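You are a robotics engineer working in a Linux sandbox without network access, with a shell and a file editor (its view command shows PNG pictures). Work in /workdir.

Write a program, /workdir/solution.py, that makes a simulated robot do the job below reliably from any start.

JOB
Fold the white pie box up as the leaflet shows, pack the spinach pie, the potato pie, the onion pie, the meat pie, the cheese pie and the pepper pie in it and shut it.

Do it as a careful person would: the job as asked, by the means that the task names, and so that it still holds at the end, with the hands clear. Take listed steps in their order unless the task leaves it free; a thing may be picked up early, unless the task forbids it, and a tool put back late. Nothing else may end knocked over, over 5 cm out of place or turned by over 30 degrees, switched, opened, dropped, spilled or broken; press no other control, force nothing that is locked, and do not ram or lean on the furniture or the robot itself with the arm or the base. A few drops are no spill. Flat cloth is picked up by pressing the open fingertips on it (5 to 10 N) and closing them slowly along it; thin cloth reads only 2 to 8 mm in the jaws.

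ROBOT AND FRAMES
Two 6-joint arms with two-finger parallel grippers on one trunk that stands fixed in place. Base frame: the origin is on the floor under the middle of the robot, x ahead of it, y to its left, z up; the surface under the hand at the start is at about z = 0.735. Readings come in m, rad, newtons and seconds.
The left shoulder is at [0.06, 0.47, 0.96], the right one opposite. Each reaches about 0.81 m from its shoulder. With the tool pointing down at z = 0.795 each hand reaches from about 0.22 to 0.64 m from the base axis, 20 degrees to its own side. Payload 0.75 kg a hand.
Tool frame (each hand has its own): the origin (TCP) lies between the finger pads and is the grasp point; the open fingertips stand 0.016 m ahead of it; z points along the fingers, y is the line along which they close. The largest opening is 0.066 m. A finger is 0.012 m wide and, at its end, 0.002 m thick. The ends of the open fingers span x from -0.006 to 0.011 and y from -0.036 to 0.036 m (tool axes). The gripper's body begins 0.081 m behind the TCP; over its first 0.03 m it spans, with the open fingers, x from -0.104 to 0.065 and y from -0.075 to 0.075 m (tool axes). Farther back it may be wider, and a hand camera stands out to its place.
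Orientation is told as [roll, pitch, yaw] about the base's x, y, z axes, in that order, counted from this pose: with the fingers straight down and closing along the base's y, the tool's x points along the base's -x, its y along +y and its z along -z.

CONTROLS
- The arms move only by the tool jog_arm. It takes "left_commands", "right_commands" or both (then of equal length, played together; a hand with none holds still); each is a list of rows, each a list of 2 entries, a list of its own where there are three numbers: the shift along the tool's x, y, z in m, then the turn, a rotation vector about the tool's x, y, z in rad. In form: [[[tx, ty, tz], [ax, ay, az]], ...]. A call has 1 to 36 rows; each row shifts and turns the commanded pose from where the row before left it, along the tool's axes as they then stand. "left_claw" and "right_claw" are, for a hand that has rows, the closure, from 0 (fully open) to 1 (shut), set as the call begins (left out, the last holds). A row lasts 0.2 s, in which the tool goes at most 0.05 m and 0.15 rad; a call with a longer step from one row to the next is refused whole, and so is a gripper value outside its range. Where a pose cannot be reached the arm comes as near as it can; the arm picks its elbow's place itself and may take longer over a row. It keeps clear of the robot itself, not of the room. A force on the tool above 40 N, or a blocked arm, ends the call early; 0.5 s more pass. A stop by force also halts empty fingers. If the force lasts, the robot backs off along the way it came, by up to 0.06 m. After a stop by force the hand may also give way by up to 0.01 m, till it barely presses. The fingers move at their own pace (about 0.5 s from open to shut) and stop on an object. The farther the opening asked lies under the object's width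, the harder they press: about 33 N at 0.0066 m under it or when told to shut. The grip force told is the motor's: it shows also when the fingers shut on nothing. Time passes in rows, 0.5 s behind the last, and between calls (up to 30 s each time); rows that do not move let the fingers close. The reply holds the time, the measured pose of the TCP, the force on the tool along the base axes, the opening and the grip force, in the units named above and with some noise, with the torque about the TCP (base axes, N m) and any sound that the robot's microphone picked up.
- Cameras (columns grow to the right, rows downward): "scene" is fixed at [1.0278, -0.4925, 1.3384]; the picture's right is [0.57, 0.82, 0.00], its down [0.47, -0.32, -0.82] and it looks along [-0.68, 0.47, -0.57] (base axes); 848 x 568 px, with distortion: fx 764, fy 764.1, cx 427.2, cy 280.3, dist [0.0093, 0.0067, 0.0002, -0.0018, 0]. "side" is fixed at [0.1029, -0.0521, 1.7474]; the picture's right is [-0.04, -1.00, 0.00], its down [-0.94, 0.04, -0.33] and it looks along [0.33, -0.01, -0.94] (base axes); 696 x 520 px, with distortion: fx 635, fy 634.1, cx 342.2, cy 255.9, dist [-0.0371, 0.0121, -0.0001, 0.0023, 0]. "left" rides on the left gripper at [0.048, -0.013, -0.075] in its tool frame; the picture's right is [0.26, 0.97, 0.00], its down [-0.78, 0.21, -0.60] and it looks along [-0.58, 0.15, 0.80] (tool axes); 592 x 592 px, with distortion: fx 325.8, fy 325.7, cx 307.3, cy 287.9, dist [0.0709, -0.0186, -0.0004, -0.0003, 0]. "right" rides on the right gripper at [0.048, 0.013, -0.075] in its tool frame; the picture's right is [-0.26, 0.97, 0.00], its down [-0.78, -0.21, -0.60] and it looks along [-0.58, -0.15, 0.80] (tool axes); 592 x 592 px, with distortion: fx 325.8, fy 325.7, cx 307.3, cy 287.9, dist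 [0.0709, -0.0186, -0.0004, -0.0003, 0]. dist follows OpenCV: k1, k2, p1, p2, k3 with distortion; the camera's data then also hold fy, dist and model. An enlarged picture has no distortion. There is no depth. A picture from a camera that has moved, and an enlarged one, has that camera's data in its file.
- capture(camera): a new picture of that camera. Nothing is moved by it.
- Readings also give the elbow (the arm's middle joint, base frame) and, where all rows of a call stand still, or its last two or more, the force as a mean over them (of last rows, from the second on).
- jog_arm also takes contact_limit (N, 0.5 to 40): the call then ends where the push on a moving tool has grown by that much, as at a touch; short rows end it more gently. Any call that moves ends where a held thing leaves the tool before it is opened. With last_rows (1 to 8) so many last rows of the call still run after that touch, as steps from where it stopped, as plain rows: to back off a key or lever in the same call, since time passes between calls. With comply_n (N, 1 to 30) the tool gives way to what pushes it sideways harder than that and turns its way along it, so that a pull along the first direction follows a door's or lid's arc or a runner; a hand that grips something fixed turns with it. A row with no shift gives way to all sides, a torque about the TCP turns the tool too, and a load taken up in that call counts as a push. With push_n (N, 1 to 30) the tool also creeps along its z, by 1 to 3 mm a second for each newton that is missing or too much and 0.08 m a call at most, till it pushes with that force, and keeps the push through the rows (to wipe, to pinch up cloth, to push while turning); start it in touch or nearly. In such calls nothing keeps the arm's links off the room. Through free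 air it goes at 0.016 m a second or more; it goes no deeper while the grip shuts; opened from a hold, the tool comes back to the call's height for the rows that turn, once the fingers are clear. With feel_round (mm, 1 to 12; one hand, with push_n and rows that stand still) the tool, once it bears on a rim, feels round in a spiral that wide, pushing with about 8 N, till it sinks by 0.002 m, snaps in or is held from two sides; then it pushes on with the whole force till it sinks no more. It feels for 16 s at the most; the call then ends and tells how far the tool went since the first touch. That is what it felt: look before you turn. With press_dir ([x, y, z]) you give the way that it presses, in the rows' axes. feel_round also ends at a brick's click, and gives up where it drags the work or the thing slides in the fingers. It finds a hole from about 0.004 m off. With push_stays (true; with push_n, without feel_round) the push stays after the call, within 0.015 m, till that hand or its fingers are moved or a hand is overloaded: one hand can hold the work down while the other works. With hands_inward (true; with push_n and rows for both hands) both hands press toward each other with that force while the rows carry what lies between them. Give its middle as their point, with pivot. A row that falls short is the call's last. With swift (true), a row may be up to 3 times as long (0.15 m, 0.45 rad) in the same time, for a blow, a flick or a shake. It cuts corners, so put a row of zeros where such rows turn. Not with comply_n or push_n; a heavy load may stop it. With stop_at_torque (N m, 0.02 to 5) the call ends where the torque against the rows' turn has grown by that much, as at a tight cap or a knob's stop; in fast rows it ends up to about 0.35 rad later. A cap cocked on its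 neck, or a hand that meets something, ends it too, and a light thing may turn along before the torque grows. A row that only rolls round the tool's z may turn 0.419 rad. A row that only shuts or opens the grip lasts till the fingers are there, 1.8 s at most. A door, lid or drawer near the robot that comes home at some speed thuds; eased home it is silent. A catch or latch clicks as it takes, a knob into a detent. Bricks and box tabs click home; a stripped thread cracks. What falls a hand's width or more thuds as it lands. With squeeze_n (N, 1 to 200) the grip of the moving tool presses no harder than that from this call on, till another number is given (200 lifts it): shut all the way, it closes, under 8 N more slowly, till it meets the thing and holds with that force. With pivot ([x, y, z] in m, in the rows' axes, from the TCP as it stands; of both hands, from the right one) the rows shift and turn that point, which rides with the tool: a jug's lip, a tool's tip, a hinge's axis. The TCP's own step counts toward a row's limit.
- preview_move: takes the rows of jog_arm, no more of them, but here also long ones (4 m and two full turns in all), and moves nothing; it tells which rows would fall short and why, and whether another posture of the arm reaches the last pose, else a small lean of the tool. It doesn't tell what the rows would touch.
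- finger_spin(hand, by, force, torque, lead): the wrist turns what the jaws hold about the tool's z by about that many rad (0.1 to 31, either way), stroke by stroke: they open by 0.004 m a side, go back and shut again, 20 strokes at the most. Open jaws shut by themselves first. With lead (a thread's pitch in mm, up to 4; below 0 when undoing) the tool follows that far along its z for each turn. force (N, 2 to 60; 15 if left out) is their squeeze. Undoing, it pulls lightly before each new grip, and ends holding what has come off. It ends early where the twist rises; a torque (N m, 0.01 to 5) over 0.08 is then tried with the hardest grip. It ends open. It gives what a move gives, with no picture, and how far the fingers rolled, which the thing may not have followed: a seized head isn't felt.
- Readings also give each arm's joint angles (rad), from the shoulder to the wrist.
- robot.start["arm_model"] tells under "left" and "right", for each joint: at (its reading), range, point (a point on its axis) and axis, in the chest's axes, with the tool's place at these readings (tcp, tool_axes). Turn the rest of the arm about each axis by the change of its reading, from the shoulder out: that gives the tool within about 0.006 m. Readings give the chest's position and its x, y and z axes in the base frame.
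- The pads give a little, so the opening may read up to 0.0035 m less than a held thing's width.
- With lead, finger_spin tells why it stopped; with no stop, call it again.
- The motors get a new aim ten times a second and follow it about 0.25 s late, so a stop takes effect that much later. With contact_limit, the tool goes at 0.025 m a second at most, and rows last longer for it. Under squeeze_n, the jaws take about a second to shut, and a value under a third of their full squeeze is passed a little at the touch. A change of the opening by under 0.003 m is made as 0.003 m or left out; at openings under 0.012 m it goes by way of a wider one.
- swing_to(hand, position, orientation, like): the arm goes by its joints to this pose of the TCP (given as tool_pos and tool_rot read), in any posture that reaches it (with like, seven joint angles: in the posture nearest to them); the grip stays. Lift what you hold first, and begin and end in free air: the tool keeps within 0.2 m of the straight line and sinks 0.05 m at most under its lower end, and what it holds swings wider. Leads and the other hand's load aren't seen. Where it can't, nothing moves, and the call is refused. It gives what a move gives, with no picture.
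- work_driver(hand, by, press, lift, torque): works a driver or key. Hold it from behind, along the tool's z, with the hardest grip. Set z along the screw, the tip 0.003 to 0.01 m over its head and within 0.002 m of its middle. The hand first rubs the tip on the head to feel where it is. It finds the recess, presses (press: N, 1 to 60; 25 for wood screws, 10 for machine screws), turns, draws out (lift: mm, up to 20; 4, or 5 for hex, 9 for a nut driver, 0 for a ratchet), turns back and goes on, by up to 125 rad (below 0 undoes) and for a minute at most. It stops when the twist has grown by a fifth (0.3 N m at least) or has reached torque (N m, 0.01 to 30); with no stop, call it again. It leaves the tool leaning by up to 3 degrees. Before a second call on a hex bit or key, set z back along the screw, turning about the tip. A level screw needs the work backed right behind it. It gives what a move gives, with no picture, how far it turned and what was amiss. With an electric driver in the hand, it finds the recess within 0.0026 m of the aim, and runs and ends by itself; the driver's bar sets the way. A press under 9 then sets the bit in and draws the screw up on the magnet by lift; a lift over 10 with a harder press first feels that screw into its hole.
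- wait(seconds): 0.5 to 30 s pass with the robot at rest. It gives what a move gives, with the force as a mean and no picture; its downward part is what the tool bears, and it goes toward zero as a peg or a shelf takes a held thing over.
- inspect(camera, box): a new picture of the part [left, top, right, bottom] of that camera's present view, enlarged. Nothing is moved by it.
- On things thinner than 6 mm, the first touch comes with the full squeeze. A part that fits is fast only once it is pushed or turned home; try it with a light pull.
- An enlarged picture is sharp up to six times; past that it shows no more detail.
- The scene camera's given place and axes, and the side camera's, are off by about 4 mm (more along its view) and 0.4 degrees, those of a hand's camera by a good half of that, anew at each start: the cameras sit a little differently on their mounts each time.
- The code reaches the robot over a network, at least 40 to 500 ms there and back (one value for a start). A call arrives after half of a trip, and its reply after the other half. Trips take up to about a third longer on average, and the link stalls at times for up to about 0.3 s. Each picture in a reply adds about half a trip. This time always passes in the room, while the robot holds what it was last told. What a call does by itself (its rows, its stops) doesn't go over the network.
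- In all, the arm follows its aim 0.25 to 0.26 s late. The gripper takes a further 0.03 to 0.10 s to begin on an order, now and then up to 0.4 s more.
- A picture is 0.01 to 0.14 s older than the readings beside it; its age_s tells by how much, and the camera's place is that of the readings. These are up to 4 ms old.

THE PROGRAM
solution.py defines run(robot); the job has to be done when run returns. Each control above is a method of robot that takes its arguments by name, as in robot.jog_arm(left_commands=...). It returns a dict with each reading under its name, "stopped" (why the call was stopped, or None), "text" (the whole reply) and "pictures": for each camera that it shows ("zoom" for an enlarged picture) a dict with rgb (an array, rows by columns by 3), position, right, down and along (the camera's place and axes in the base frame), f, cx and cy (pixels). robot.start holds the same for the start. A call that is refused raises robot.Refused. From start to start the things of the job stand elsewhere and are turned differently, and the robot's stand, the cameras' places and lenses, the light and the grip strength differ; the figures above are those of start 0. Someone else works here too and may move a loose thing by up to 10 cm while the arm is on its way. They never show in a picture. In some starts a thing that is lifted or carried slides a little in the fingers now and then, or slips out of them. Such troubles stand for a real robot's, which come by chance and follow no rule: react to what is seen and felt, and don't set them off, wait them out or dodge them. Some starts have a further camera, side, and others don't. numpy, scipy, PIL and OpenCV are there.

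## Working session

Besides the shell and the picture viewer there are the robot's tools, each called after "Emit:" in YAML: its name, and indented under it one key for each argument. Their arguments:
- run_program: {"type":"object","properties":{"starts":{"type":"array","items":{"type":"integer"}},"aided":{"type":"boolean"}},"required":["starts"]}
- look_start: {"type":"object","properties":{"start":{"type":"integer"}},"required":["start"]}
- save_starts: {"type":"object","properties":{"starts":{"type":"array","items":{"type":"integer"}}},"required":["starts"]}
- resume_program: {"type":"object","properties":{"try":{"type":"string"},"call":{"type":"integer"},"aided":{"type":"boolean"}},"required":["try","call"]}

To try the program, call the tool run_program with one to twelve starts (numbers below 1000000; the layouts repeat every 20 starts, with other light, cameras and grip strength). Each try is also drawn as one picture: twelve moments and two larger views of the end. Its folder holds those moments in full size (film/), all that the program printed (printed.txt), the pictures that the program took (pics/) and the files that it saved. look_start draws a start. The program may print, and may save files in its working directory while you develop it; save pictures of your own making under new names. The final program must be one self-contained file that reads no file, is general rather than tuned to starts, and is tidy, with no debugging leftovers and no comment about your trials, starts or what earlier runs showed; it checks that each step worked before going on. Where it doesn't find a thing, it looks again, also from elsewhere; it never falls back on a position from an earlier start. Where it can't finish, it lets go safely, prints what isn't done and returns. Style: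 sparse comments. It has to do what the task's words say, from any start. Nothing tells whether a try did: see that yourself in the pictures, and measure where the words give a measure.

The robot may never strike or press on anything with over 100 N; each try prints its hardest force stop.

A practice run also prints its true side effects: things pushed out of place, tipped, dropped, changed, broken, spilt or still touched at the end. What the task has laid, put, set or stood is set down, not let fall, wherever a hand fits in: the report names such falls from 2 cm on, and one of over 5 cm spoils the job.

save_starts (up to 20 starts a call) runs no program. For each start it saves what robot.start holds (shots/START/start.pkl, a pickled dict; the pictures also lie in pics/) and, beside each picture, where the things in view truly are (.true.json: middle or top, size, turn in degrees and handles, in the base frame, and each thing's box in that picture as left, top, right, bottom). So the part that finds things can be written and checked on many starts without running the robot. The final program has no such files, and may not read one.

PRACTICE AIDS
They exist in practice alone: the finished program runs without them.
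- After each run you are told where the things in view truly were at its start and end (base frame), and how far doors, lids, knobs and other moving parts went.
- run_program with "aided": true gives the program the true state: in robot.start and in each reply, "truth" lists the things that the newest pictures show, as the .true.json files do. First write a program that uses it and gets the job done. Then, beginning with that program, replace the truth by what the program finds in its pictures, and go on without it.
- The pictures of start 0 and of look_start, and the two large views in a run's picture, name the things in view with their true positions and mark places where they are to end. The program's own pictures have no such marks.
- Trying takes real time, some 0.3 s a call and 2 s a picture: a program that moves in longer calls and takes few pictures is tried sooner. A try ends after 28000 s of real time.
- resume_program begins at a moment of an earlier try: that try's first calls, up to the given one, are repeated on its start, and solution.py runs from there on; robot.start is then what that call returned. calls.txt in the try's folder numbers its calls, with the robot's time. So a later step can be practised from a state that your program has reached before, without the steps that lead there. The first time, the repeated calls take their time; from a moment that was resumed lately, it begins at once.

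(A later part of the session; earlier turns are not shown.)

```bash
cd /workdir && cat src/i_pack.py src/x_dev.py src/x_exp.py
```

```text
# The pies' places (u, v) in the box, the farthest first so that no pie is carried over another.
PLACES = np.array([(-35, 56), (35, 56), (-35, 0), (35, 1), (35, -52), (-35, -54)]) / 1000
PIE_GRIP = np.array([0.0031, 0.0, TIP - 0.005])
# Where the right hand looks for pies.
SWEEP = ((0.46, -0.28), (0.35, -0.28), (0.57, -0.28), (0.4, -0.15))


def pie_pose(place, foot, heading, lean):
    """The tool pose round a pie, the fingertips just over its foot."""
    R = aim(heading, lean)
    T = pose(np.r_[place, foot] - R @ PIE_GRIP, R)
    return up(T, foot + 0.0015 - apply(T, lowest_point(R, 0.05))[2])


def grip_offset(pie, heading):
    """From a pie's middle to the middle between the jaws, along the line on which they close."""
    across = rotv(EZ * np.radians(heading))[:2, 1]
    return (pie_reach(pie.corners, pie.yaw, across) - pie_reach(pie.corners, pie.yaw, -across)) / 2 * across


class Packing(Closing):
    def in_box(self, place):
        return apply(inv(self.box), np.r_[place, PIE_FOOT])[:2]

    def slot_of(self, pie):
        """The number of the place in the box at which a pie lies, or None."""
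        distances = np.linalg.norm((PLACES - self.in_box(pie.place)) * [0.6, 1], axis=1)
        return distances.argmin() if distances.min() < 0.012 else None

    def slot_pose(self, slot, lean):
        return pie_pose(apply(self.box, np.r_[PLACES[slot], 0])[:2], TABLE + CARD + 0.001, self.state['yaw'] + 90, lean)

    def pies_near(self, place, half):
        return Counter(self.rig.picture('right'), self.right.camera).pies(place, half)

    def look_for_pies(self, place):
        arm, R = self.right, aim(80 if place[0] > 0.33 else 40, 6)
        spot = apply(arm.mount, unit([0, -0.36, 1]) * 0.28)
        self.rig.swing({arm: pose(np.r_[place, PIE_FOOT] - R @ spot, R)}, claws={arm: 0})
        return self.pies_near(place, 0.2)

    def pies_in_box(self):
        self.overlook(self.right, 0, {'back': 6})
        pies = [pie for pie in self.pies_near(self.box[:2, 3], 0.11) if (np.abs(self.in_box(pie.place)) < 0.085).all()]
        log_pies(self, 'in box', pies)  # dev
        return pies

    def loose_pies(self, count, last):
        """Looks for so many pies outside the box, first where they were last seen."""
        pies = []
        for place in ([np.mean([pie.place for pie in last], 0)] if last else []) + list(SWEEP):
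            with suppress(Trouble):
                pies = distinct(pies + [pie for pie in self.look_for_pies(place) if (np.abs(self.in_box(pie.place)) > 0.1).any()])
            if sum(pie.score > 0.72 for pie in pies) >= count:
                break
        log_pies(self, 'loose', pies)  # dev
        return pies[:count]

    def pie_grasp(self, pie, slot):
        """The heading and lean with which the right hand reaches both a pie and its place, and has room for its fingers."""
        arm, options = self.right, []

        def strain(T):
            q, miss = arm.solve(T, np.array([0.5, 0.8, 1.3, 0.0, 0.9, 0.0]))
            return 1e4 * miss + 200 * max(0, q[1] - 1.05) + 100 * max(0, 0.45 - q[4]) + 4 * abs(q[5] + 0.8)
        leans = {lean: strain(self.slot_pose(slot, lean)) + lean for lean in (8, 14, 20, 26)}
        for turn in range(0, 360, 60 if pie.corners == 3 else 90):
            heading = (pie.yaw + turn + 180) % 360 - 180
            if -60 < heading < 150:
                middle = pie.place + grip_offset(pie, heading)
                spots = np.array(list(product(np.arange(-8, 9, 2), np.r_[-44:-31:2, 32:45:2]))) / 1000
                spots = middle + spots @ rotv(EZ * np.radians(heading))[:2, :2].T
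                walls = np.mean([0.085 < np.abs(self.in_box(spot)).max() < 0.105 for spot in spots[::5]])
                crowding = 250 * (pie.counter.clutter(spots[None]) + walls)
                options += [(cost + crowding + strain(pie_pose(middle, PIE_FOOT, heading, lean)), heading, lean) for lean, cost in leans.items()]
        return min(options)[1:]

    def pick(self, pie, slot):
        """Grips a pie, following it if it has been moved; gives the tool's lean."""
        rig, arm = self.rig, self.right
        heading, lean = self.pie_grasp(pie, slot)

        def target():
            return pie_pose(pie.place + grip_offset(pie, heading), PIE_FOOT, heading, lean)
        rig.swing({arm: back(target(), 0.075)}, claws={arm: 0})
        for standoff in (0.075, 0.04):
            rig.go(arm, back(target(), standoff), step=0.015)
            seen = Counter(rig.picture(arm.name), arm.camera).fit(pie.place)
            log_pies(self, f'close {heading:.0f} {lean}', [seen])  # dev
            need(seen.score > 0.55 and seen.corners == pie.corners and np.linalg.norm(seen.place - pie.place) < 0.011, 'a pie has moved')
            step = 360 / pie.corners / (2 if pie.corners == 3 else 1)
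            heading, pie = heading + (seen.yaw - heading + step / 2) % step - step / 2, seen
        T = target()
        rig.go(arm, back(T, 0.025), T, step=0.01)
        rig.settle(arm, T)
        rig.grip(arm, 1, squeeze_n=3, rows=6)
        for _ in range(4):
            if rig.shut(arm, squeeze_n=3) < 0.048:
                break
            rig.go(arm, up(arm.goal, 0.0015), free=False)
        log('gripped', arm.opening, rig.reply['right_grip_force'], (arm.at[:3, 3] - T[:3, 3]) * 1000)  # dev
        need(0.033 < arm.opening < 0.052, 'the right hand got no hold of a pie')
        arm.load = 'pie'
        return lean

    def set_down(self, goal):
        rig, arm = self.rig, self.right
        rig.go(arm, up(goal, 0.015), step=0.015, rest=0)
        rig.go(arm, goal, step=0.005)
        peek(self, f'down {arm.opening}', (0, 0, 0), 0.13)  # dev
        arm.load = None
        rig.grip(arm, claw_for(arm.opening + 0.017), squeeze_n=200)
        rig.go(arm, up(goal, 0.03), up(goal, 0.07), step=0.015)

    def pack(self, pie, slot):
        rig, arm = self.rig, self.right
        lean = self.pick(pie, slot)
        start = arm.goal
        try:
            rig.go(arm, up(start, 0.015), step=0.008, rest=0, free=False)
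            over = up(self.slot_pose(slot, lean), 0.058)
            outside = pose(self.box[:3, 1] * min(0, -0.135 - PLACES[slot, 1])) @ over
            stops = [up(start, 0.038), outside] if start[1, 3] < outside[1, 3] - 0.03 else [up(start, 0.058)]
            rig.go(arm, *stops, over, step=0.02)
            self.look(arm)
            rig.go(arm, up(self.slot_pose(slot, lean), 0.058), step=0.015, rest=0)
        except Trouble:
            if arm.load:
                rig.go(arm, up(start, 0.06), step=0.02, rest=0)
                self.set_down(start)
            raise
        self.set_down(self.slot_pose(slot, lean))

    def pack_pies(self):
        loose, misses = [], 0
        while misses < 5:
            inside = self.pies_in_box()
            if len(inside) >= len(PIES):
                return
            self.fetch(self.right, **PACKING)
            strays = [pie for pie in inside if self.slot_of(pie) is None]
            loose = self.loose_pies(len(PIES) - len(inside), loose) if not strays or misses > 2 else []
            need(strays or loose, 'a pie was not found')
            pie = min(loose or strays, key=lambda pie: list(PIES).index(pie.name))
            others = np.array([self.in_box(other.place) for other in inside if other is not pie] + [[1, 1]])
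            room = [min(np.abs((others - place) / [0.06, 0.048]).max(1).min(), 0.9) for place in PLACES]
            try:
                self.pack(pie, int(np.argmax(room)))
                loose = [other for other in loose if other is not pie]
            except Trouble as trouble:
                log('TROUBLE', trouble)  # dev
                misses += 1
                self.rig.grip(self.right, 0, squeeze_n=200)
                self.lift(self.right)
        raise Trouble('a pie could not be packed')

    def stages(self):
        """What is to be done in turn, and the folds that are in doubt after a failed attempt."""
        return (('measuring the flat box', self.calibrate, None),
                ('folding the sides up', self.raise_sides, SIDES),
                ('folding the back ears in', self.fold_heels, SIDES + HEELS),
                ('folding the front ears in', self.fold_ears, SIDES + EARS),
                ('rolling the front', self.close_front, [WALL, 'front', 'top', 'inner']),
                ('folding the flaps of the lid', self.fold_flaps, list(FLAPS)),
                ('raising the back and the lid', self.raise_lid, ['back']),
                ('packing the pies', self.pack_pies, ['back']),
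                ('shutting the lid', self.shut, ['back', 'lid']))

    def achieve(self, act, doubtful):
        """Tries a stage up to four times; gives None, or what kept it from working."""
        for attempt in range(4):
            try:
                if attempt and doubtful:
                    self.overlook(self.left, 40, dict.fromkeys(doubtful, 35))
                    self.park(self.left)
                return act()
            except Trouble as trouble:
                log('TROUBLE', trouble)  # dev
                reason = str(trouble)
                self.stand_clear()
        return reason


def run(robot):
    job = Packing(robot)
    stages = job.stages()
    for number, (_, act, doubtful) in enumerate(stages):
        reason = job.achieve(act, doubtful)
        if reason:
            print(f'Stopped, as {reason}. Not done: {", ".join(name for name, _, _ in stages[number:])}.')
            return
    job.park(job.left, job.right)
    print('The box is folded, packed and shut.')


import pickle, base64, json, time
from PIL import Image
LOG = open('log.txt', 'w')
np.set_printoptions(suppress=True, precision=1, linewidth=200)


def log(*a):
    print(*a, file=LOG, flush=True)


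class Counted:
    def __init__(self, robot, n=0):
        self.robot, self.n, self.start, self.Refused, self.truth = robot, n, robot.start, robot.Refused, {}

    def __getattr__(self, name):
        def call(**kw):
            r = getattr(self.robot, name)(**kw)
            self.n += 1
            for t in r.get('truth') or []:
                self.truth[t['name'].replace('white pie box', '').strip()] = dict(t, n=self.n)
            heard = [l for l in r['text'].splitlines() if any(w in l.lower() for w in ('sound', 'hear', 'click', 'thud', 'crack'))]
            if heard:
                log('#', self.n, heard)
            return r
        return call


def checkpoint(job, name):
    robot, job.rig.robot = job.rig.robot, None
    reply, job.rig.reply = job.rig.reply, None
    for v in job.fixed.values():
        v.rgb = None
    pickle.dump((robot.n, flatten(job)), open(f'ck_{name}.pkl', 'wb'))
    job.rig.robot, job.rig.reply = robot, reply
    log('CHECKPOINT', name, robot.n)


def flatten(job):
    import io

    class P(pickle.Pickler):
        def persistent_id(self, o):
            return o.__name__ if isinstance(o, type) and globals().get(o.__name__) is o and o.__name__ in OWN else None
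    f = io.BytesIO()
    P(f, 2).dump(job)
    return f.getvalue()


OWN = ('Job', 'Folding', 'Closing', 'Packing', 'Rig', 'Arm', 'Chain', 'View', 'Survey', 'Tracker')


def restore(robot, text):
    import io

    class U(pickle.Unpickler):
        def persistent_load(self, name):
            return globals()[name]
    n, blob = pickle.loads(base64.b64decode(text))
    job = U(io.BytesIO(blob)).load()
    job.rig.robot = Counted(robot, n); job.rig.reply = robot.start or {'right_grip_force': 0, 'left_grip_force': 0}
    if not hasattr(job, 'state'):
        B = job.__dict__['box']; job.state = dict(x=B[0, 3], y=B[1, 3], yaw=np.degrees(yaw_of(B))); job.held = {}
    for a in job.rig.arms:
        if a.lag.shape[1] == 2:
            old, a.lag, a.lag_cov = a.lag, LAG.copy(), np.array([np.diag(s) ** 2 for s in LAG_SPREAD])
            a.lag[:, 0] = old[:, 0]
            a.touch = TIP * EZ
    return job


def peek(job, tag, centre=(0, 0, 0), span=0.2, cam='side'):
    """Enlarged picture round a point of the box, and the true angles."""
    r = job.rig.robot
    cam = cam if cam in job.fixed else 'scene'
    v = job.fixed[cam]
    Q = apply(inv(v.T), apply(job.box, np.array(centre) / 1000))
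    c, w = v.pixels(Q), v.f[0] * span / Q[2]
    box = [int(max(0, c[0] - w)), int(max(0, c[1] - w * .75)), int(min(v.size[0], c[0] + w)), int(min(v.size[1], c[1] + w * .75))]
    im = r.inspect(camera=cam, box=box)['pictures']['zoom']['rgb'].copy()
    now = {k: t['now'] for k, t in r.truth.items() if 'now' in t and t['n'] == r.n and abs(t['now']) > 0.4}
    b = r.truth.get('', {})
    cv2.putText(im, f'{r.n} {tag}', (5, 22), 0, 0.7, (0, 255, 0), 2)
    Image.fromarray(im).save(f'peek_{r.n:04d}.jpg', quality=88)
    if b:
        log('@', r.n, tag, short({k: v for k, v in truestate(job).items() if isinstance(k, str) and k in 'x y yaw' or any(NAMES.get(n) == k and t['n'] == r.n for n, t in r.truth.items())}), 'z', round(b['centre'][2] * 1000 - job.box[2, 3] * 1000), 'tilt', b['tilt'])


TRACE = []
_take = Rig.take


def _traced(self, reply):
    _take(self, reply)
    for a in self.arms:
        TRACE.append((self.robot.n if hasattr(self.robot, 'n') else 0, a.name, a.q_cmd.copy(), a.q.copy(), a.chain.jac(a.q)[1],
                      np.r_[reply.get(a.name + '_mean force', reply[a.name + '_ft_force']), reply[a.name + '_wrist_torque']]))


Rig.take = _traced


def run(robot):
    try:
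        experiment(robot)
    except Exception:
        import traceback
        log(traceback.format_exc())
        print('EXC')
    pickle.dump(TRACE, open('trace.pkl', 'wb'))


def handpeek(job, arm, tag, centre, span=0.03):
    if not hasattr(job, 'lens'):
        job.lens = {}
    if arm.name not in job.lens:
        job.lens[arm.name] = View(job.rig.robot.capture(camera=arm.name)['pictures'][arm.name])
    v = job.lens[arm.name]
    v.T, v.rgb = arm.camera, None
    job.fixed[arm.name] = v
    peek(job, tag, centre, span, arm.name)
    del job.fixed[arm.name]




def wforce(arm, K=np.eye(4)):
    T, J = arm.chain.jac(arm.q)
    tau = STIFFNESS * (arm.q_cmd - arm.q - (arm.lag * arm.lag_terms(J)).sum(1))
    r = T[:3, :3] @ arm.touch
    A = J.T @ np.vstack([np.eye(3), np.cross(r, np.eye(3)).T])
    W = np.array([1 / .4, 1 / 4., 1 / 1.5, 1 / .05, 1 / .15, 1 / .05])
    return K[:3, :3].T @ np.linalg.lstsq(A * W[:, None], tau * W, rcond=None)[0]


def wtorque(arm, K=np.eye(4)):
    """Moment that the wrist gives about its centre."""
    T, J = arm.chain.jac(arm.q)
    tau = STIFFNESS * (arm.q_cmd - arm.q - (arm.lag * arm.lag_terms(J)).sum(1))
    return (K[:3, :3].T @ np.linalg.solve(J[3:, 3:].T, tau[3:]) * 100).round()


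NAMES = {'front wall': 'front', 'wall top': 'top', 'inner wall': 'inner', 'back wall': 'back', 'lid': 'lid', 'lid flap': 'lip'}
for _s, _n in ((-1, 'left'), (1, 'right')):
    NAMES.update({_n + ' side': ('side', _s), _n + ' front ear': ('ear', _s), _n + ' back ear': ('heel', _s), _n + ' lid wing': ('wing', _s)})


def short(state):
    return ' '.join(f"{k if isinstance(k, str) else k[0] + '-+'[k[1] > 0]}={v * (1000 if k in ('x', 'y') else 1):.{1 if k in ('x', 'y', 'yaw') else 0}f}" for k, v in state.items() if abs(v) > 1.5 or k in ('x', 'y', 'yaw'))


def truestate(job, truth=None, n=None):
    if truth is None:
        truth, n = job.rig.robot.truth, job.rig.robot.n
    t = truth['']
    state = {NAMES[k]: v['now'] for k, v in truth.items() if k in NAMES and v['n'] >= n - 4}
    base = {**job.state, **state}
    parts = [(NAMES[k], np.array(v['pivot'])) for k, v in truth.items() if k in NAMES and v['n'] >= t['n'] - 3 and
             (NAMES[k] in ('front', 'top', 'inner', 'back', 'lid', 'lip') or NAMES[k][0] == 'side')]
    keys = ('x', 'y', 'yaw', 'roll', 'pitch')

    def misfit(x):
        F = placed({**base, **dict(zip(keys, x)), 'rise': x[5]})
        R = F['floor'][:3, :3]
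        return np.r_[np.concatenate([F['floor'][:3, 3] - t['centre']] + [apply(F[k], PANELS[k][1][0]) - p for k, p in parts]) * 1000,
                     (x[2] - t['yaw']) * (t['tilt'] < 30), (np.degrees(np.arccos(min(1, R[2, 2]))) - t['tilt']) * (t['tilt'] > 0), np.array(x[3:5]) * (3 if t['tilt'] == 0 else 0.001)]
    x = least_squares(misfit, [*t['centre'][:2], t['yaw'], base.get('roll', 0) + .01, base.get('pitch', 0) + .01, 0], x_scale=[.001, .001, 1, 1, 1, .001], max_nfev=12).x
    state.update(zip(keys, x), rise=x[5] if x[5] > 0.0015 else 0)
    if t['tilt'] == 0:
        state.update(roll=0, pitch=0)
    return state


def truebox(job):
    job.state = {**job.state, 'roll': 0, 'pitch': 0, **truestate(job)}


def snap(job, arm, tag=''):
    """Hand picture kept with its true camera pose and the true state, for work on the vision."""
    v = job.rig.picture(arm.name)
    r = job.rig.robot
    now = {k: t['now'] for k, t in r.truth.items() if 'now' in t}
    pickle.dump(dict(rgb=v.rgb, f=v.f, c=v.c, dist=v.dist, camera=arm.camera, at=arm.at, opening=arm.opening, box=job.box, state=dict(job.state), now=now,
                     truth=r.truth.get(''), arm=arm.name, tag=tag, all=r.truth, n=r.n), open(f'snap_{r.n:04d}.pkl', 'wb'))
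    return v




def flatlook(job, arm, reaches=(20, 12, 8, 5, 4, 3)):
    v = snap(job, arm, 'flat')
    C, (P, _, _), share = fit_flat(v, inv(arm.camera) @ job.box, reaches)
    B = arm.camera @ C
    log('look', arm.name, B[:3, 3] * 1000, np.degrees(logr(B[:3, :3])), round(share, 2), len(P))
    return B


def zoomed(job, cam):
    v = job.fixed[cam]
    px = v.pixels(apply(inv(v.T), np.vstack([apply(F, CORNERS[k]) for k, F in placed(job.state).items()])))
    lo, hi = np.maximum(px.min(0) - 25, 0), np.minimum(px.max(0) + 25, v.size)
    return View(job.rig.robot.inspect(camera=cam, box=[int(a) for a in (*lo, *hi)])['pictures']['zoom'])


def record(job, arm, tag):
    r, views = job.rig.robot, {}
    for a in job.rig.arms:
        views[a.name] = (job.rig.picture(a.name), a.camera)
    for cam in job.fixed:
        v = zoomed(job, cam)
        views[cam] = (v, v.T)
    new = truestate(job) if '' in r.truth else {}
    pickle.dump(dict(views={k: dict(png=cv2.imencode('.png', v.rgb)[1], f=v.f, c=v.c, dist=v.dist, T=v.T, camera=T) for k, (v, T) in views.items()},
                     arm=arm.name, tag=tag, n=r.n, state=dict(job.state), true=new, all=r.truth, held={a.name: h for a, h in job.held.items()},
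                     hands={a.name: (a.at, a.opening) for a in job.rig.arms}), open(f'rec_{r.n:04d}.pkl', 'wb'))
    return new


def _look(job, arm, tag=''):
    new = record(job, arm, tag)
    change = {k: v - job.state.get(k, 0) for k, v in new.items()}
    job.state = {**job.state, **new}
    log('look', job.rig.robot.n, tag, 'CHANGE', short(change))


Job.look = _look


def truepie(job, name):
    t = job.rig.robot.truth[name + ' pie']
    return np.array([*t['centre'][:2], t['foot_top_z'][0], t['yaw']])


def piepeek(job, name, tag):
    r = job.rig.robot
    snap(job, job.right, name + ' ' + tag)
    t = r.truth.get(name + ' pie')
    if t and t['n'] == r.n:
        c = np.array(t['centre'])
        log('@', r.n, name, tag, 'in hand', (apply(inv(job.right.at), c) - PIE_GRIP) * 1000, 'box', apply(inv(job.box), c) * 1000, 'yaw', t['yaw'], 'tilt', t['tilt'])


def _find_pie(job, name):
    snap(job, job.right, name)
    return truepie(job, name)


Packing.find_pie = _find_pie


def experiment(robot):
    if 'STATE' in globals():
        job = self = restore(robot, STATE)
    else:
        job = self = Packing(Counted(robot))
        self.pies = {t['name'][:-4]: np.array([*t['centre'][:2], t['foot_top_z'][0], t['yaw']]) for t in robot.start['truth'] if t['name'][:-4] in PIES}
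        self.done = 0
    job.__class__ = Packing; rig = job.rig

    def sides():
        self.raise_side(-1); self.rig.swing({self.right: PARK['right']}); self.overlook(self.left, 60); self.rig.swing({self.left: PARK['left']})

    def cal():
        self.calibrate(); self.rig.swing({self.right: PARK['right']}); self.overlook(self.left, 60)

    def pies():
        self.rig.swing({self.right: pose([0.42, -0.29, 0.95], aim(10, 10))}, claws={self.right: 0})
        snap(self, self.right, 'tray')
        self.overlook(self.right, -20)
        for name in PIES:
            self.pack(name)
        self.overlook(self.right, -20)

    def end():
        self.rig.swing({self.left: PARK['left']})
        self.overlook(self.right, -20)
    steps = [cal, self.take_lip, lambda: self.raise_side(1), sides, self.fold_ears, self.fold_front_ears, self.raise_front, self.roll_front, self.click_tabs,
             lambda: (self.rig.swing({self.right: PARK["right"]}), self.overlook(self.left, 40), self.rig.swing({self.left: self.tip(0, 250, 220, aim(-90, 30))})), self.bend_flaps, self.crease_flaps, self.raise_lid, pies, self.shut, end]
    for k in range(getattr(self, 'done', 0), len(steps)):
        log('STEP', k)
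        steps[k]()
        self.done = k + 1
        checkpoint(self, f'{k + 1:02d}')
```

```bash
cd /workdir && for f in build.sh go.sh lg.sh res.sh dry.py clear.py tools.py show.py q.py; do echo "=== $f"; cat $f; done
```

```text
=== build.sh
#!/bin/bash
# build.sh [checkpoint.pkl]
cd /workdir; cat src/[a-w]_*.py src/x_dev.py > solution.py
if [ -n "$1" ]; then echo "STATE='$(base64 -w0 $1)'" >> solution.py; python3 -c "import pickle;print('call',pickle.load(open('$1','rb'))[0])"; fi
cat ${2:-src/x_exp.py} >> solution.py; python3 -m py_compile solution.py
=== go.sh
#!/bin/bash
cd /workdir; ./build.sh "$@"; python3 dry.py 2>&1 | grep -E "^tight|^#|line .* in [a-z_]+$|Trouble:|dry ok|Error" | grep -v "dry.py" | tail -${N:-25}
=== lg.sh
#!/bin/bash
# lg.sh 'regex of keys to drop' slice
cd /workdir; grep -v '^    \|^  File' $(ls -d runs/* | tail -1)/log.txt | sed -E "s/($1)=[0-9-]+ ?//g" | cut -c1-170 | tail -n ${N:-70}; python3 show.py - "${2:-:}" $3
=== res.sh
#!/bin/bash
cd /workdir; tail -n ${N:-80} $(ls -d runs/* | tail -1)/log.txt | cut -c1-260; python3 show.py "$@"
=== dry.py
# kinematic dry run of an experiment that starts from a checkpoint
import os,sys,runpy,numpy as np
os.makedirs('/tmp/dry',exist_ok=True); os.chdir('/tmp/dry')
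src=open('/workdir/solution.py').read()
G={'__name__':'sol'}; exec(compile(src,'solution.py','exec'),G)
class Fake:
    Refused=Exception; start={}; n=0; rows=0
    def reply(self):
        r={'t':0,'text':'','stopped':None,'pictures':{'zoom':{'rgb':np.zeros((30,40,3),np.uint8)}}}
        for a in JOB.rig.arms:
            T=a.chain.fk(a.q_goal); q=np.zeros(7); q[a.chain.keep]=a.q_goal
            r[a.name+'_tool_pos']=T[:3,3]; r[a.name+'_tool_rot']=G['Rot'].from_matrix(T[:3,:3]@G['DOWN']).as_euler('xyz')
            r[a.name+'_joint angles']=q; r[a.name+'_opening']=self.op.get(a.name,a.opening)
            r[a.name+'_ft_force']=np.zeros(3); r[a.name+'_grip_force']=0; r[a.name+'_wrist_torque']=np.zeros(3)
        return r
    op={}
    def jog_arm(self,**k):
        self.n+=1; self.rows+=max(len(k.get(h+'_commands',[])) for h in('left','right'))
        for h in('left','right'):
            if h+'_claw' in k: self.op[h]=0.066*(1-k[h+'_claw']) if k[h+'_claw']<1 else 0.04 if k.get('squeeze_n')==3 else 0.002
        return self.reply()
    def wait(self,**k): return self.reply()
    def capture(self,**k): return self.reply()
    def inspect(self,**k): return self.reply()
_r=G['restore']
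def restore(robot,text):
    global JOB
    JOB=_r(robot,text); return JOB
G['restore']=restore
G['truestate']=lambda j:j.state; G['truebox']=G['log']=lambda *a:None; G['checkpoint']=lambda *a:None
G['peek']=G['handpeek']=G['snap']=lambda *a,**k:None
G['table_edge']=lambda *a:0.415; G['piepeek']=lambda *a:None; G['Packing'].find_pie=lambda j,n:j.pies[n]
G['flatlook']=lambda *a,**k:None; G['Job'].look=lambda *a,**k:None
sys.path.insert(0,'/workdir'); import clear
_m=G['Job'].move
def move(self,*ch,**k):
    global MOVE
    MOVE=(dict(self.state),ch); r=_m(self,*ch,**k); MOVE=None; return r
MOVE=None; G['Job'].move=move
_p=G['Rig'].play
def play(self,joints,claws=None,*a,**k):
    n=max(len(q) for q in joints.values()); worst={}
    ops={m:(0.066*(1-claws[m]) if claws and m in claws else m.opening) for m in self.arms}
    prev={m:m.q_goal for m in self.arms}; jump=0
    for i in range(n):
        qs={m:(joints[m][min(i,len(joints[m])-1)] if m in joints else m.q_goal) for m in self.arms}
        jump=max(jump,*[np.abs(qs[m]-prev[m]).max() for m in qs]); prev=qs
        st=JOB.state if not MOVE else G['between'](MOVE[0],MOVE[1][0],(i+1)/n) if len(MOVE[1])==1 else None
        for key,v in clear.check(G,JOB,qs,ops,st).items(): worst[key]=min(worst.get(key,9),v)
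    bad={key:round(v*1000) for key,v in worst.items() if v<0.011}
    if jump>0.3: bad['jump']=round(jump,2)
    if bad:
        fr=sys._getframe(1); where=[]
        while fr and fr.f_code.co_name!='<module>':
            if fr.f_code.co_name not in('follow','go','swing','grip','settle','move'): where.append(f'{fr.f_code.co_name}:{fr.f_lineno}')
            fr=fr.f_back
        print('tight',' '.join(where[:2]),bad)
    return _p(self,joints,claws,*a,**k)
G['Rig'].play=play
f=Fake(); G['experiment'](f); print('dry ok',f.n,'calls',f.rows,'rows')
=== clear.py
# clearance model for planning (dev only)
import numpy as np
def boxpts(x,y,z,n=4):
    g=np.array(np.meshgrid(np.linspace(*x,n),np.linspace(*y,n),np.linspace(*z,n))).reshape(3,-1).T
    return g/1000
BODY=[((-35,30),(-75,75),(-125,-81)),((30,65),(-32,32),(-125,-68)),((-104,-30),(-25,25),(-160,-85)),((-35,35),(-35,35),(-235,-125))]
BODYP=np.vstack([boxpts(*b,5) for b in BODY])
def fingerpts(o,t0=0):
    P=[]
    for s in(-1,1):
        for t in np.r_[np.arange(t0,30,4),np.arange(30,98,10)]:
            w=min(t,60)
            for x in (-1.6-.357*w,3,7.9+.2*w):
                for y in (o*500+.096*min(t,40),o*500+2+.44*min(t,75)): P.append((x,s*y,16-t))
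    return np.array(P)/1000
def dbox(P,b):
    lo,hi=np.array(b).T/1000
    d=np.maximum(lo-P,P-hi); return np.linalg.norm(np.maximum(d,0),axis=1)+np.minimum(d.max(1),0)
def armpts(G,a,q,o):
    T=a.true(q); pts=a.chain.frames(q+a.offset)[1]
    w=G['apply'](T,[0,0,-.2]); e=pts[2]
    return T,G['apply'](T,BODYP),G['apply'](T,fingerpts(o)),np.linspace(w,e,7)
PLAT=((-300,190),(-700,700),(780,833)); TAB=((210,900),(-900,470),(700,735)); TRAY=((280,700),(-400,-150),(730,765))
def stand(P): return np.where((P[:,1]<.40)&(P[:,1]>-.17),(0.575+0.45*(P[:,2]-.735)-P[:,0])*.9,1)
def check(G,job,qs,ops,st):
    out={}; D={a:armpts(G,a,qs[a],ops[a]) for a in job.rig.arms}
    for a,(T,B,F,L) in D.items():
        n=a.name[0]; A=np.vstack([B,F])
        out[n+'plat']=min(dbox(A,PLAT).min(),dbox(L,PLAT).min()-.035); out[n+'tab']=dbox(B,TAB).min(); d=dbox(F,TAB).min(); out[n+'FINGERTABLE']=d if d<.002 else 1
        out[n+'tray']=dbox(A,TRAY).min(); out[n+'stand']=min(stand(A).min(),stand(L).min()-.035)
        q=qs[a]; out[n+'sing']=abs(q[4])/10-.015; out[n+'lim']=min((q-a.chain.range[:,0]).min(),(a.chain.range[:,1]-q).min())/4
        if st is None: continue
        fr=G['placed'](st); P=np.vstack([G['apply'](fr[k],np.c_[e[0][::2],np.zeros(len(e[0][::2]))]) for k,e in G['EDGES'].items()])
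        Q=G['apply'](G['inv'](T),P); out[n+'box']=min(dbox(Q,b).min() for b in BODY)
    (T1,B1,F1,L1),(T2,B2,F2,L2)=D.values()
    d=1
    for (T,_,_,_),(_,B,F,L) in ((D[job.left],D[job.right]),(D[job.right],D[job.left])):
        I=G['inv'](T)
        for b in BODY: d=min(d,dbox(G['apply'](I,np.vstack([B,F])),b).min(),dbox(G['apply'](I,L),b).min()-.035)
    out['hands']=min(d,np.linalg.norm(F1[:,None]-F2[None],axis=2).min(),np.linalg.norm(L1[:,None]-L2[None],axis=2).min()-.07)
    return out
=== tools.py
import pickle, json, numpy as np, cv2
from PIL import Image
def load(s): return pickle.load(open(f'/workdir/shots/{s}/start.pkl','rb'))
def truth(s):
    import glob
    out={}
    for f in glob.glob(f'/workdir/shots/{s}/pics/*.true.json'):
        for t in json.load(open(f))['things']: out[t['name']]=t
    return out
def montage(ims, cols, path, w=None):
    ims=[np.asarray(i) for i in ims]
    if w: ims=[cv2.resize(i,(w,int(i.shape[0]*w/i.shape[1])),interpolation=cv2.INTER_AREA) for i in ims]
    H=max(i.shape[0] for i in ims);W=max(i.shape[1] for i in ims)
    rows=(len(ims)+cols-1)//cols
    out=np.zeros((rows*H,cols*W,3),np.uint8)
    for k,i in enumerate(ims):
        if i.ndim==2: i=np.dstack([i]*3)
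        out[(k//cols)*H:(k//cols)*H+i.shape[0],(k%cols)*W:(k%cols)*W+i.shape[1]]=i[...,:3]
    Image.fromarray(out).save(path)
def loadpic(path):
    j=json.load(open(path.replace('.png','.json')))
    p={k:(np.array(v) if isinstance(v,list) else v) for k,v in j.items()}
    p['rgb']=np.array(Image.open(path).convert('RGB'))
    return p
def project(p,P):
    P=np.asarray(P,float); d=P-p['position']
    z=d@p['along']; x=d@p['right']/z; y=d@p['down']/z
    if p.get('dist') is not None:
        k1,k2,p1,p2,k3=p['dist']; r2=x*x+y*y; f=1+k1*r2+k2*r2*r2+k3*r2**3
        x,y=x*f+2*p1*x*y+p2*(r2+2*x*x), y*f+p1*(r2+2*y*y)+2*p2*x*y
    return np.stack([p['f']*x+p['cx'],p.get('fy',p['f'])*y+p['cy']],-1)
def ortho(p,c,yaw,z,ur,vr,res):
    a=np.radians(yaw); ex=np.array([np.cos(a),np.sin(a),0]); ey=np.array([-np.sin(a),np.cos(a),0])
    u=np.arange(ur[0],ur[1],res); v=np.arange(vr[0],vr[1],res)
    V,U=np.meshgrid(v,u)
    P=np.array([c[0],c[1],z])+U[...,None]*ex+V[...,None]*ey
    q=project(p,P).astype(np.float32)
    return cv2.remap(p['rgb'],q[...,0],q[...,1],cv2.INTER_CUBIC)
=== show.py
import sys,glob; sys.path.insert(0,'/workdir')
from tools import *
d=sorted(glob.glob('/workdir/runs/*'))[-1] if len(sys.argv)<2 or sys.argv[1]=='-' else sorted(glob.glob(f'/workdir/runs/{sys.argv[1]}*'))[-1]
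fs=sorted(glob.glob(d+'/peek_*.jpg')); print(d,len(fs))
if len(sys.argv)>2: fs=eval('fs['+sys.argv[2]+']')
cols=int(sys.argv[3]) if len(sys.argv)>3 else (3 if len(fs)<=9 else 4)
if fs: montage([Image.open(f) for f in fs],cols,'/workdir/pics/m0.png',w=min(1200//cols,400))
=== q.py
# quick console: python3 -i q.py  or  exec(open('q.py').read())
import os,glob,numpy as np
src=''.join(open(f).read() for f in sorted(glob.glob('/workdir/src/[a-w]_*.py')))+open('/workdir/src/x_dev.py').read().replace("open('log.txt', 'w')","__import__('sys').stdout")
exec(compile(src,'sol','exec'))
class _R: start=None; Refused=Exception
def ck(path):
    j=restore(_R(),base64.b64encode(open(path,'rb').read())); j.__class__=globals().get('Packing',Closing); return j
def hlr(R):
    z=R[:3,2]; h=np.degrees(np.arctan2(z[1],z[0])); l=np.degrees(np.arccos(-z[2]))
    D=aim(h,l).T@R[:3,:3]; return np.round([h,l,np.degrees(np.arctan2(D[1,0],D[0,0]))])
```

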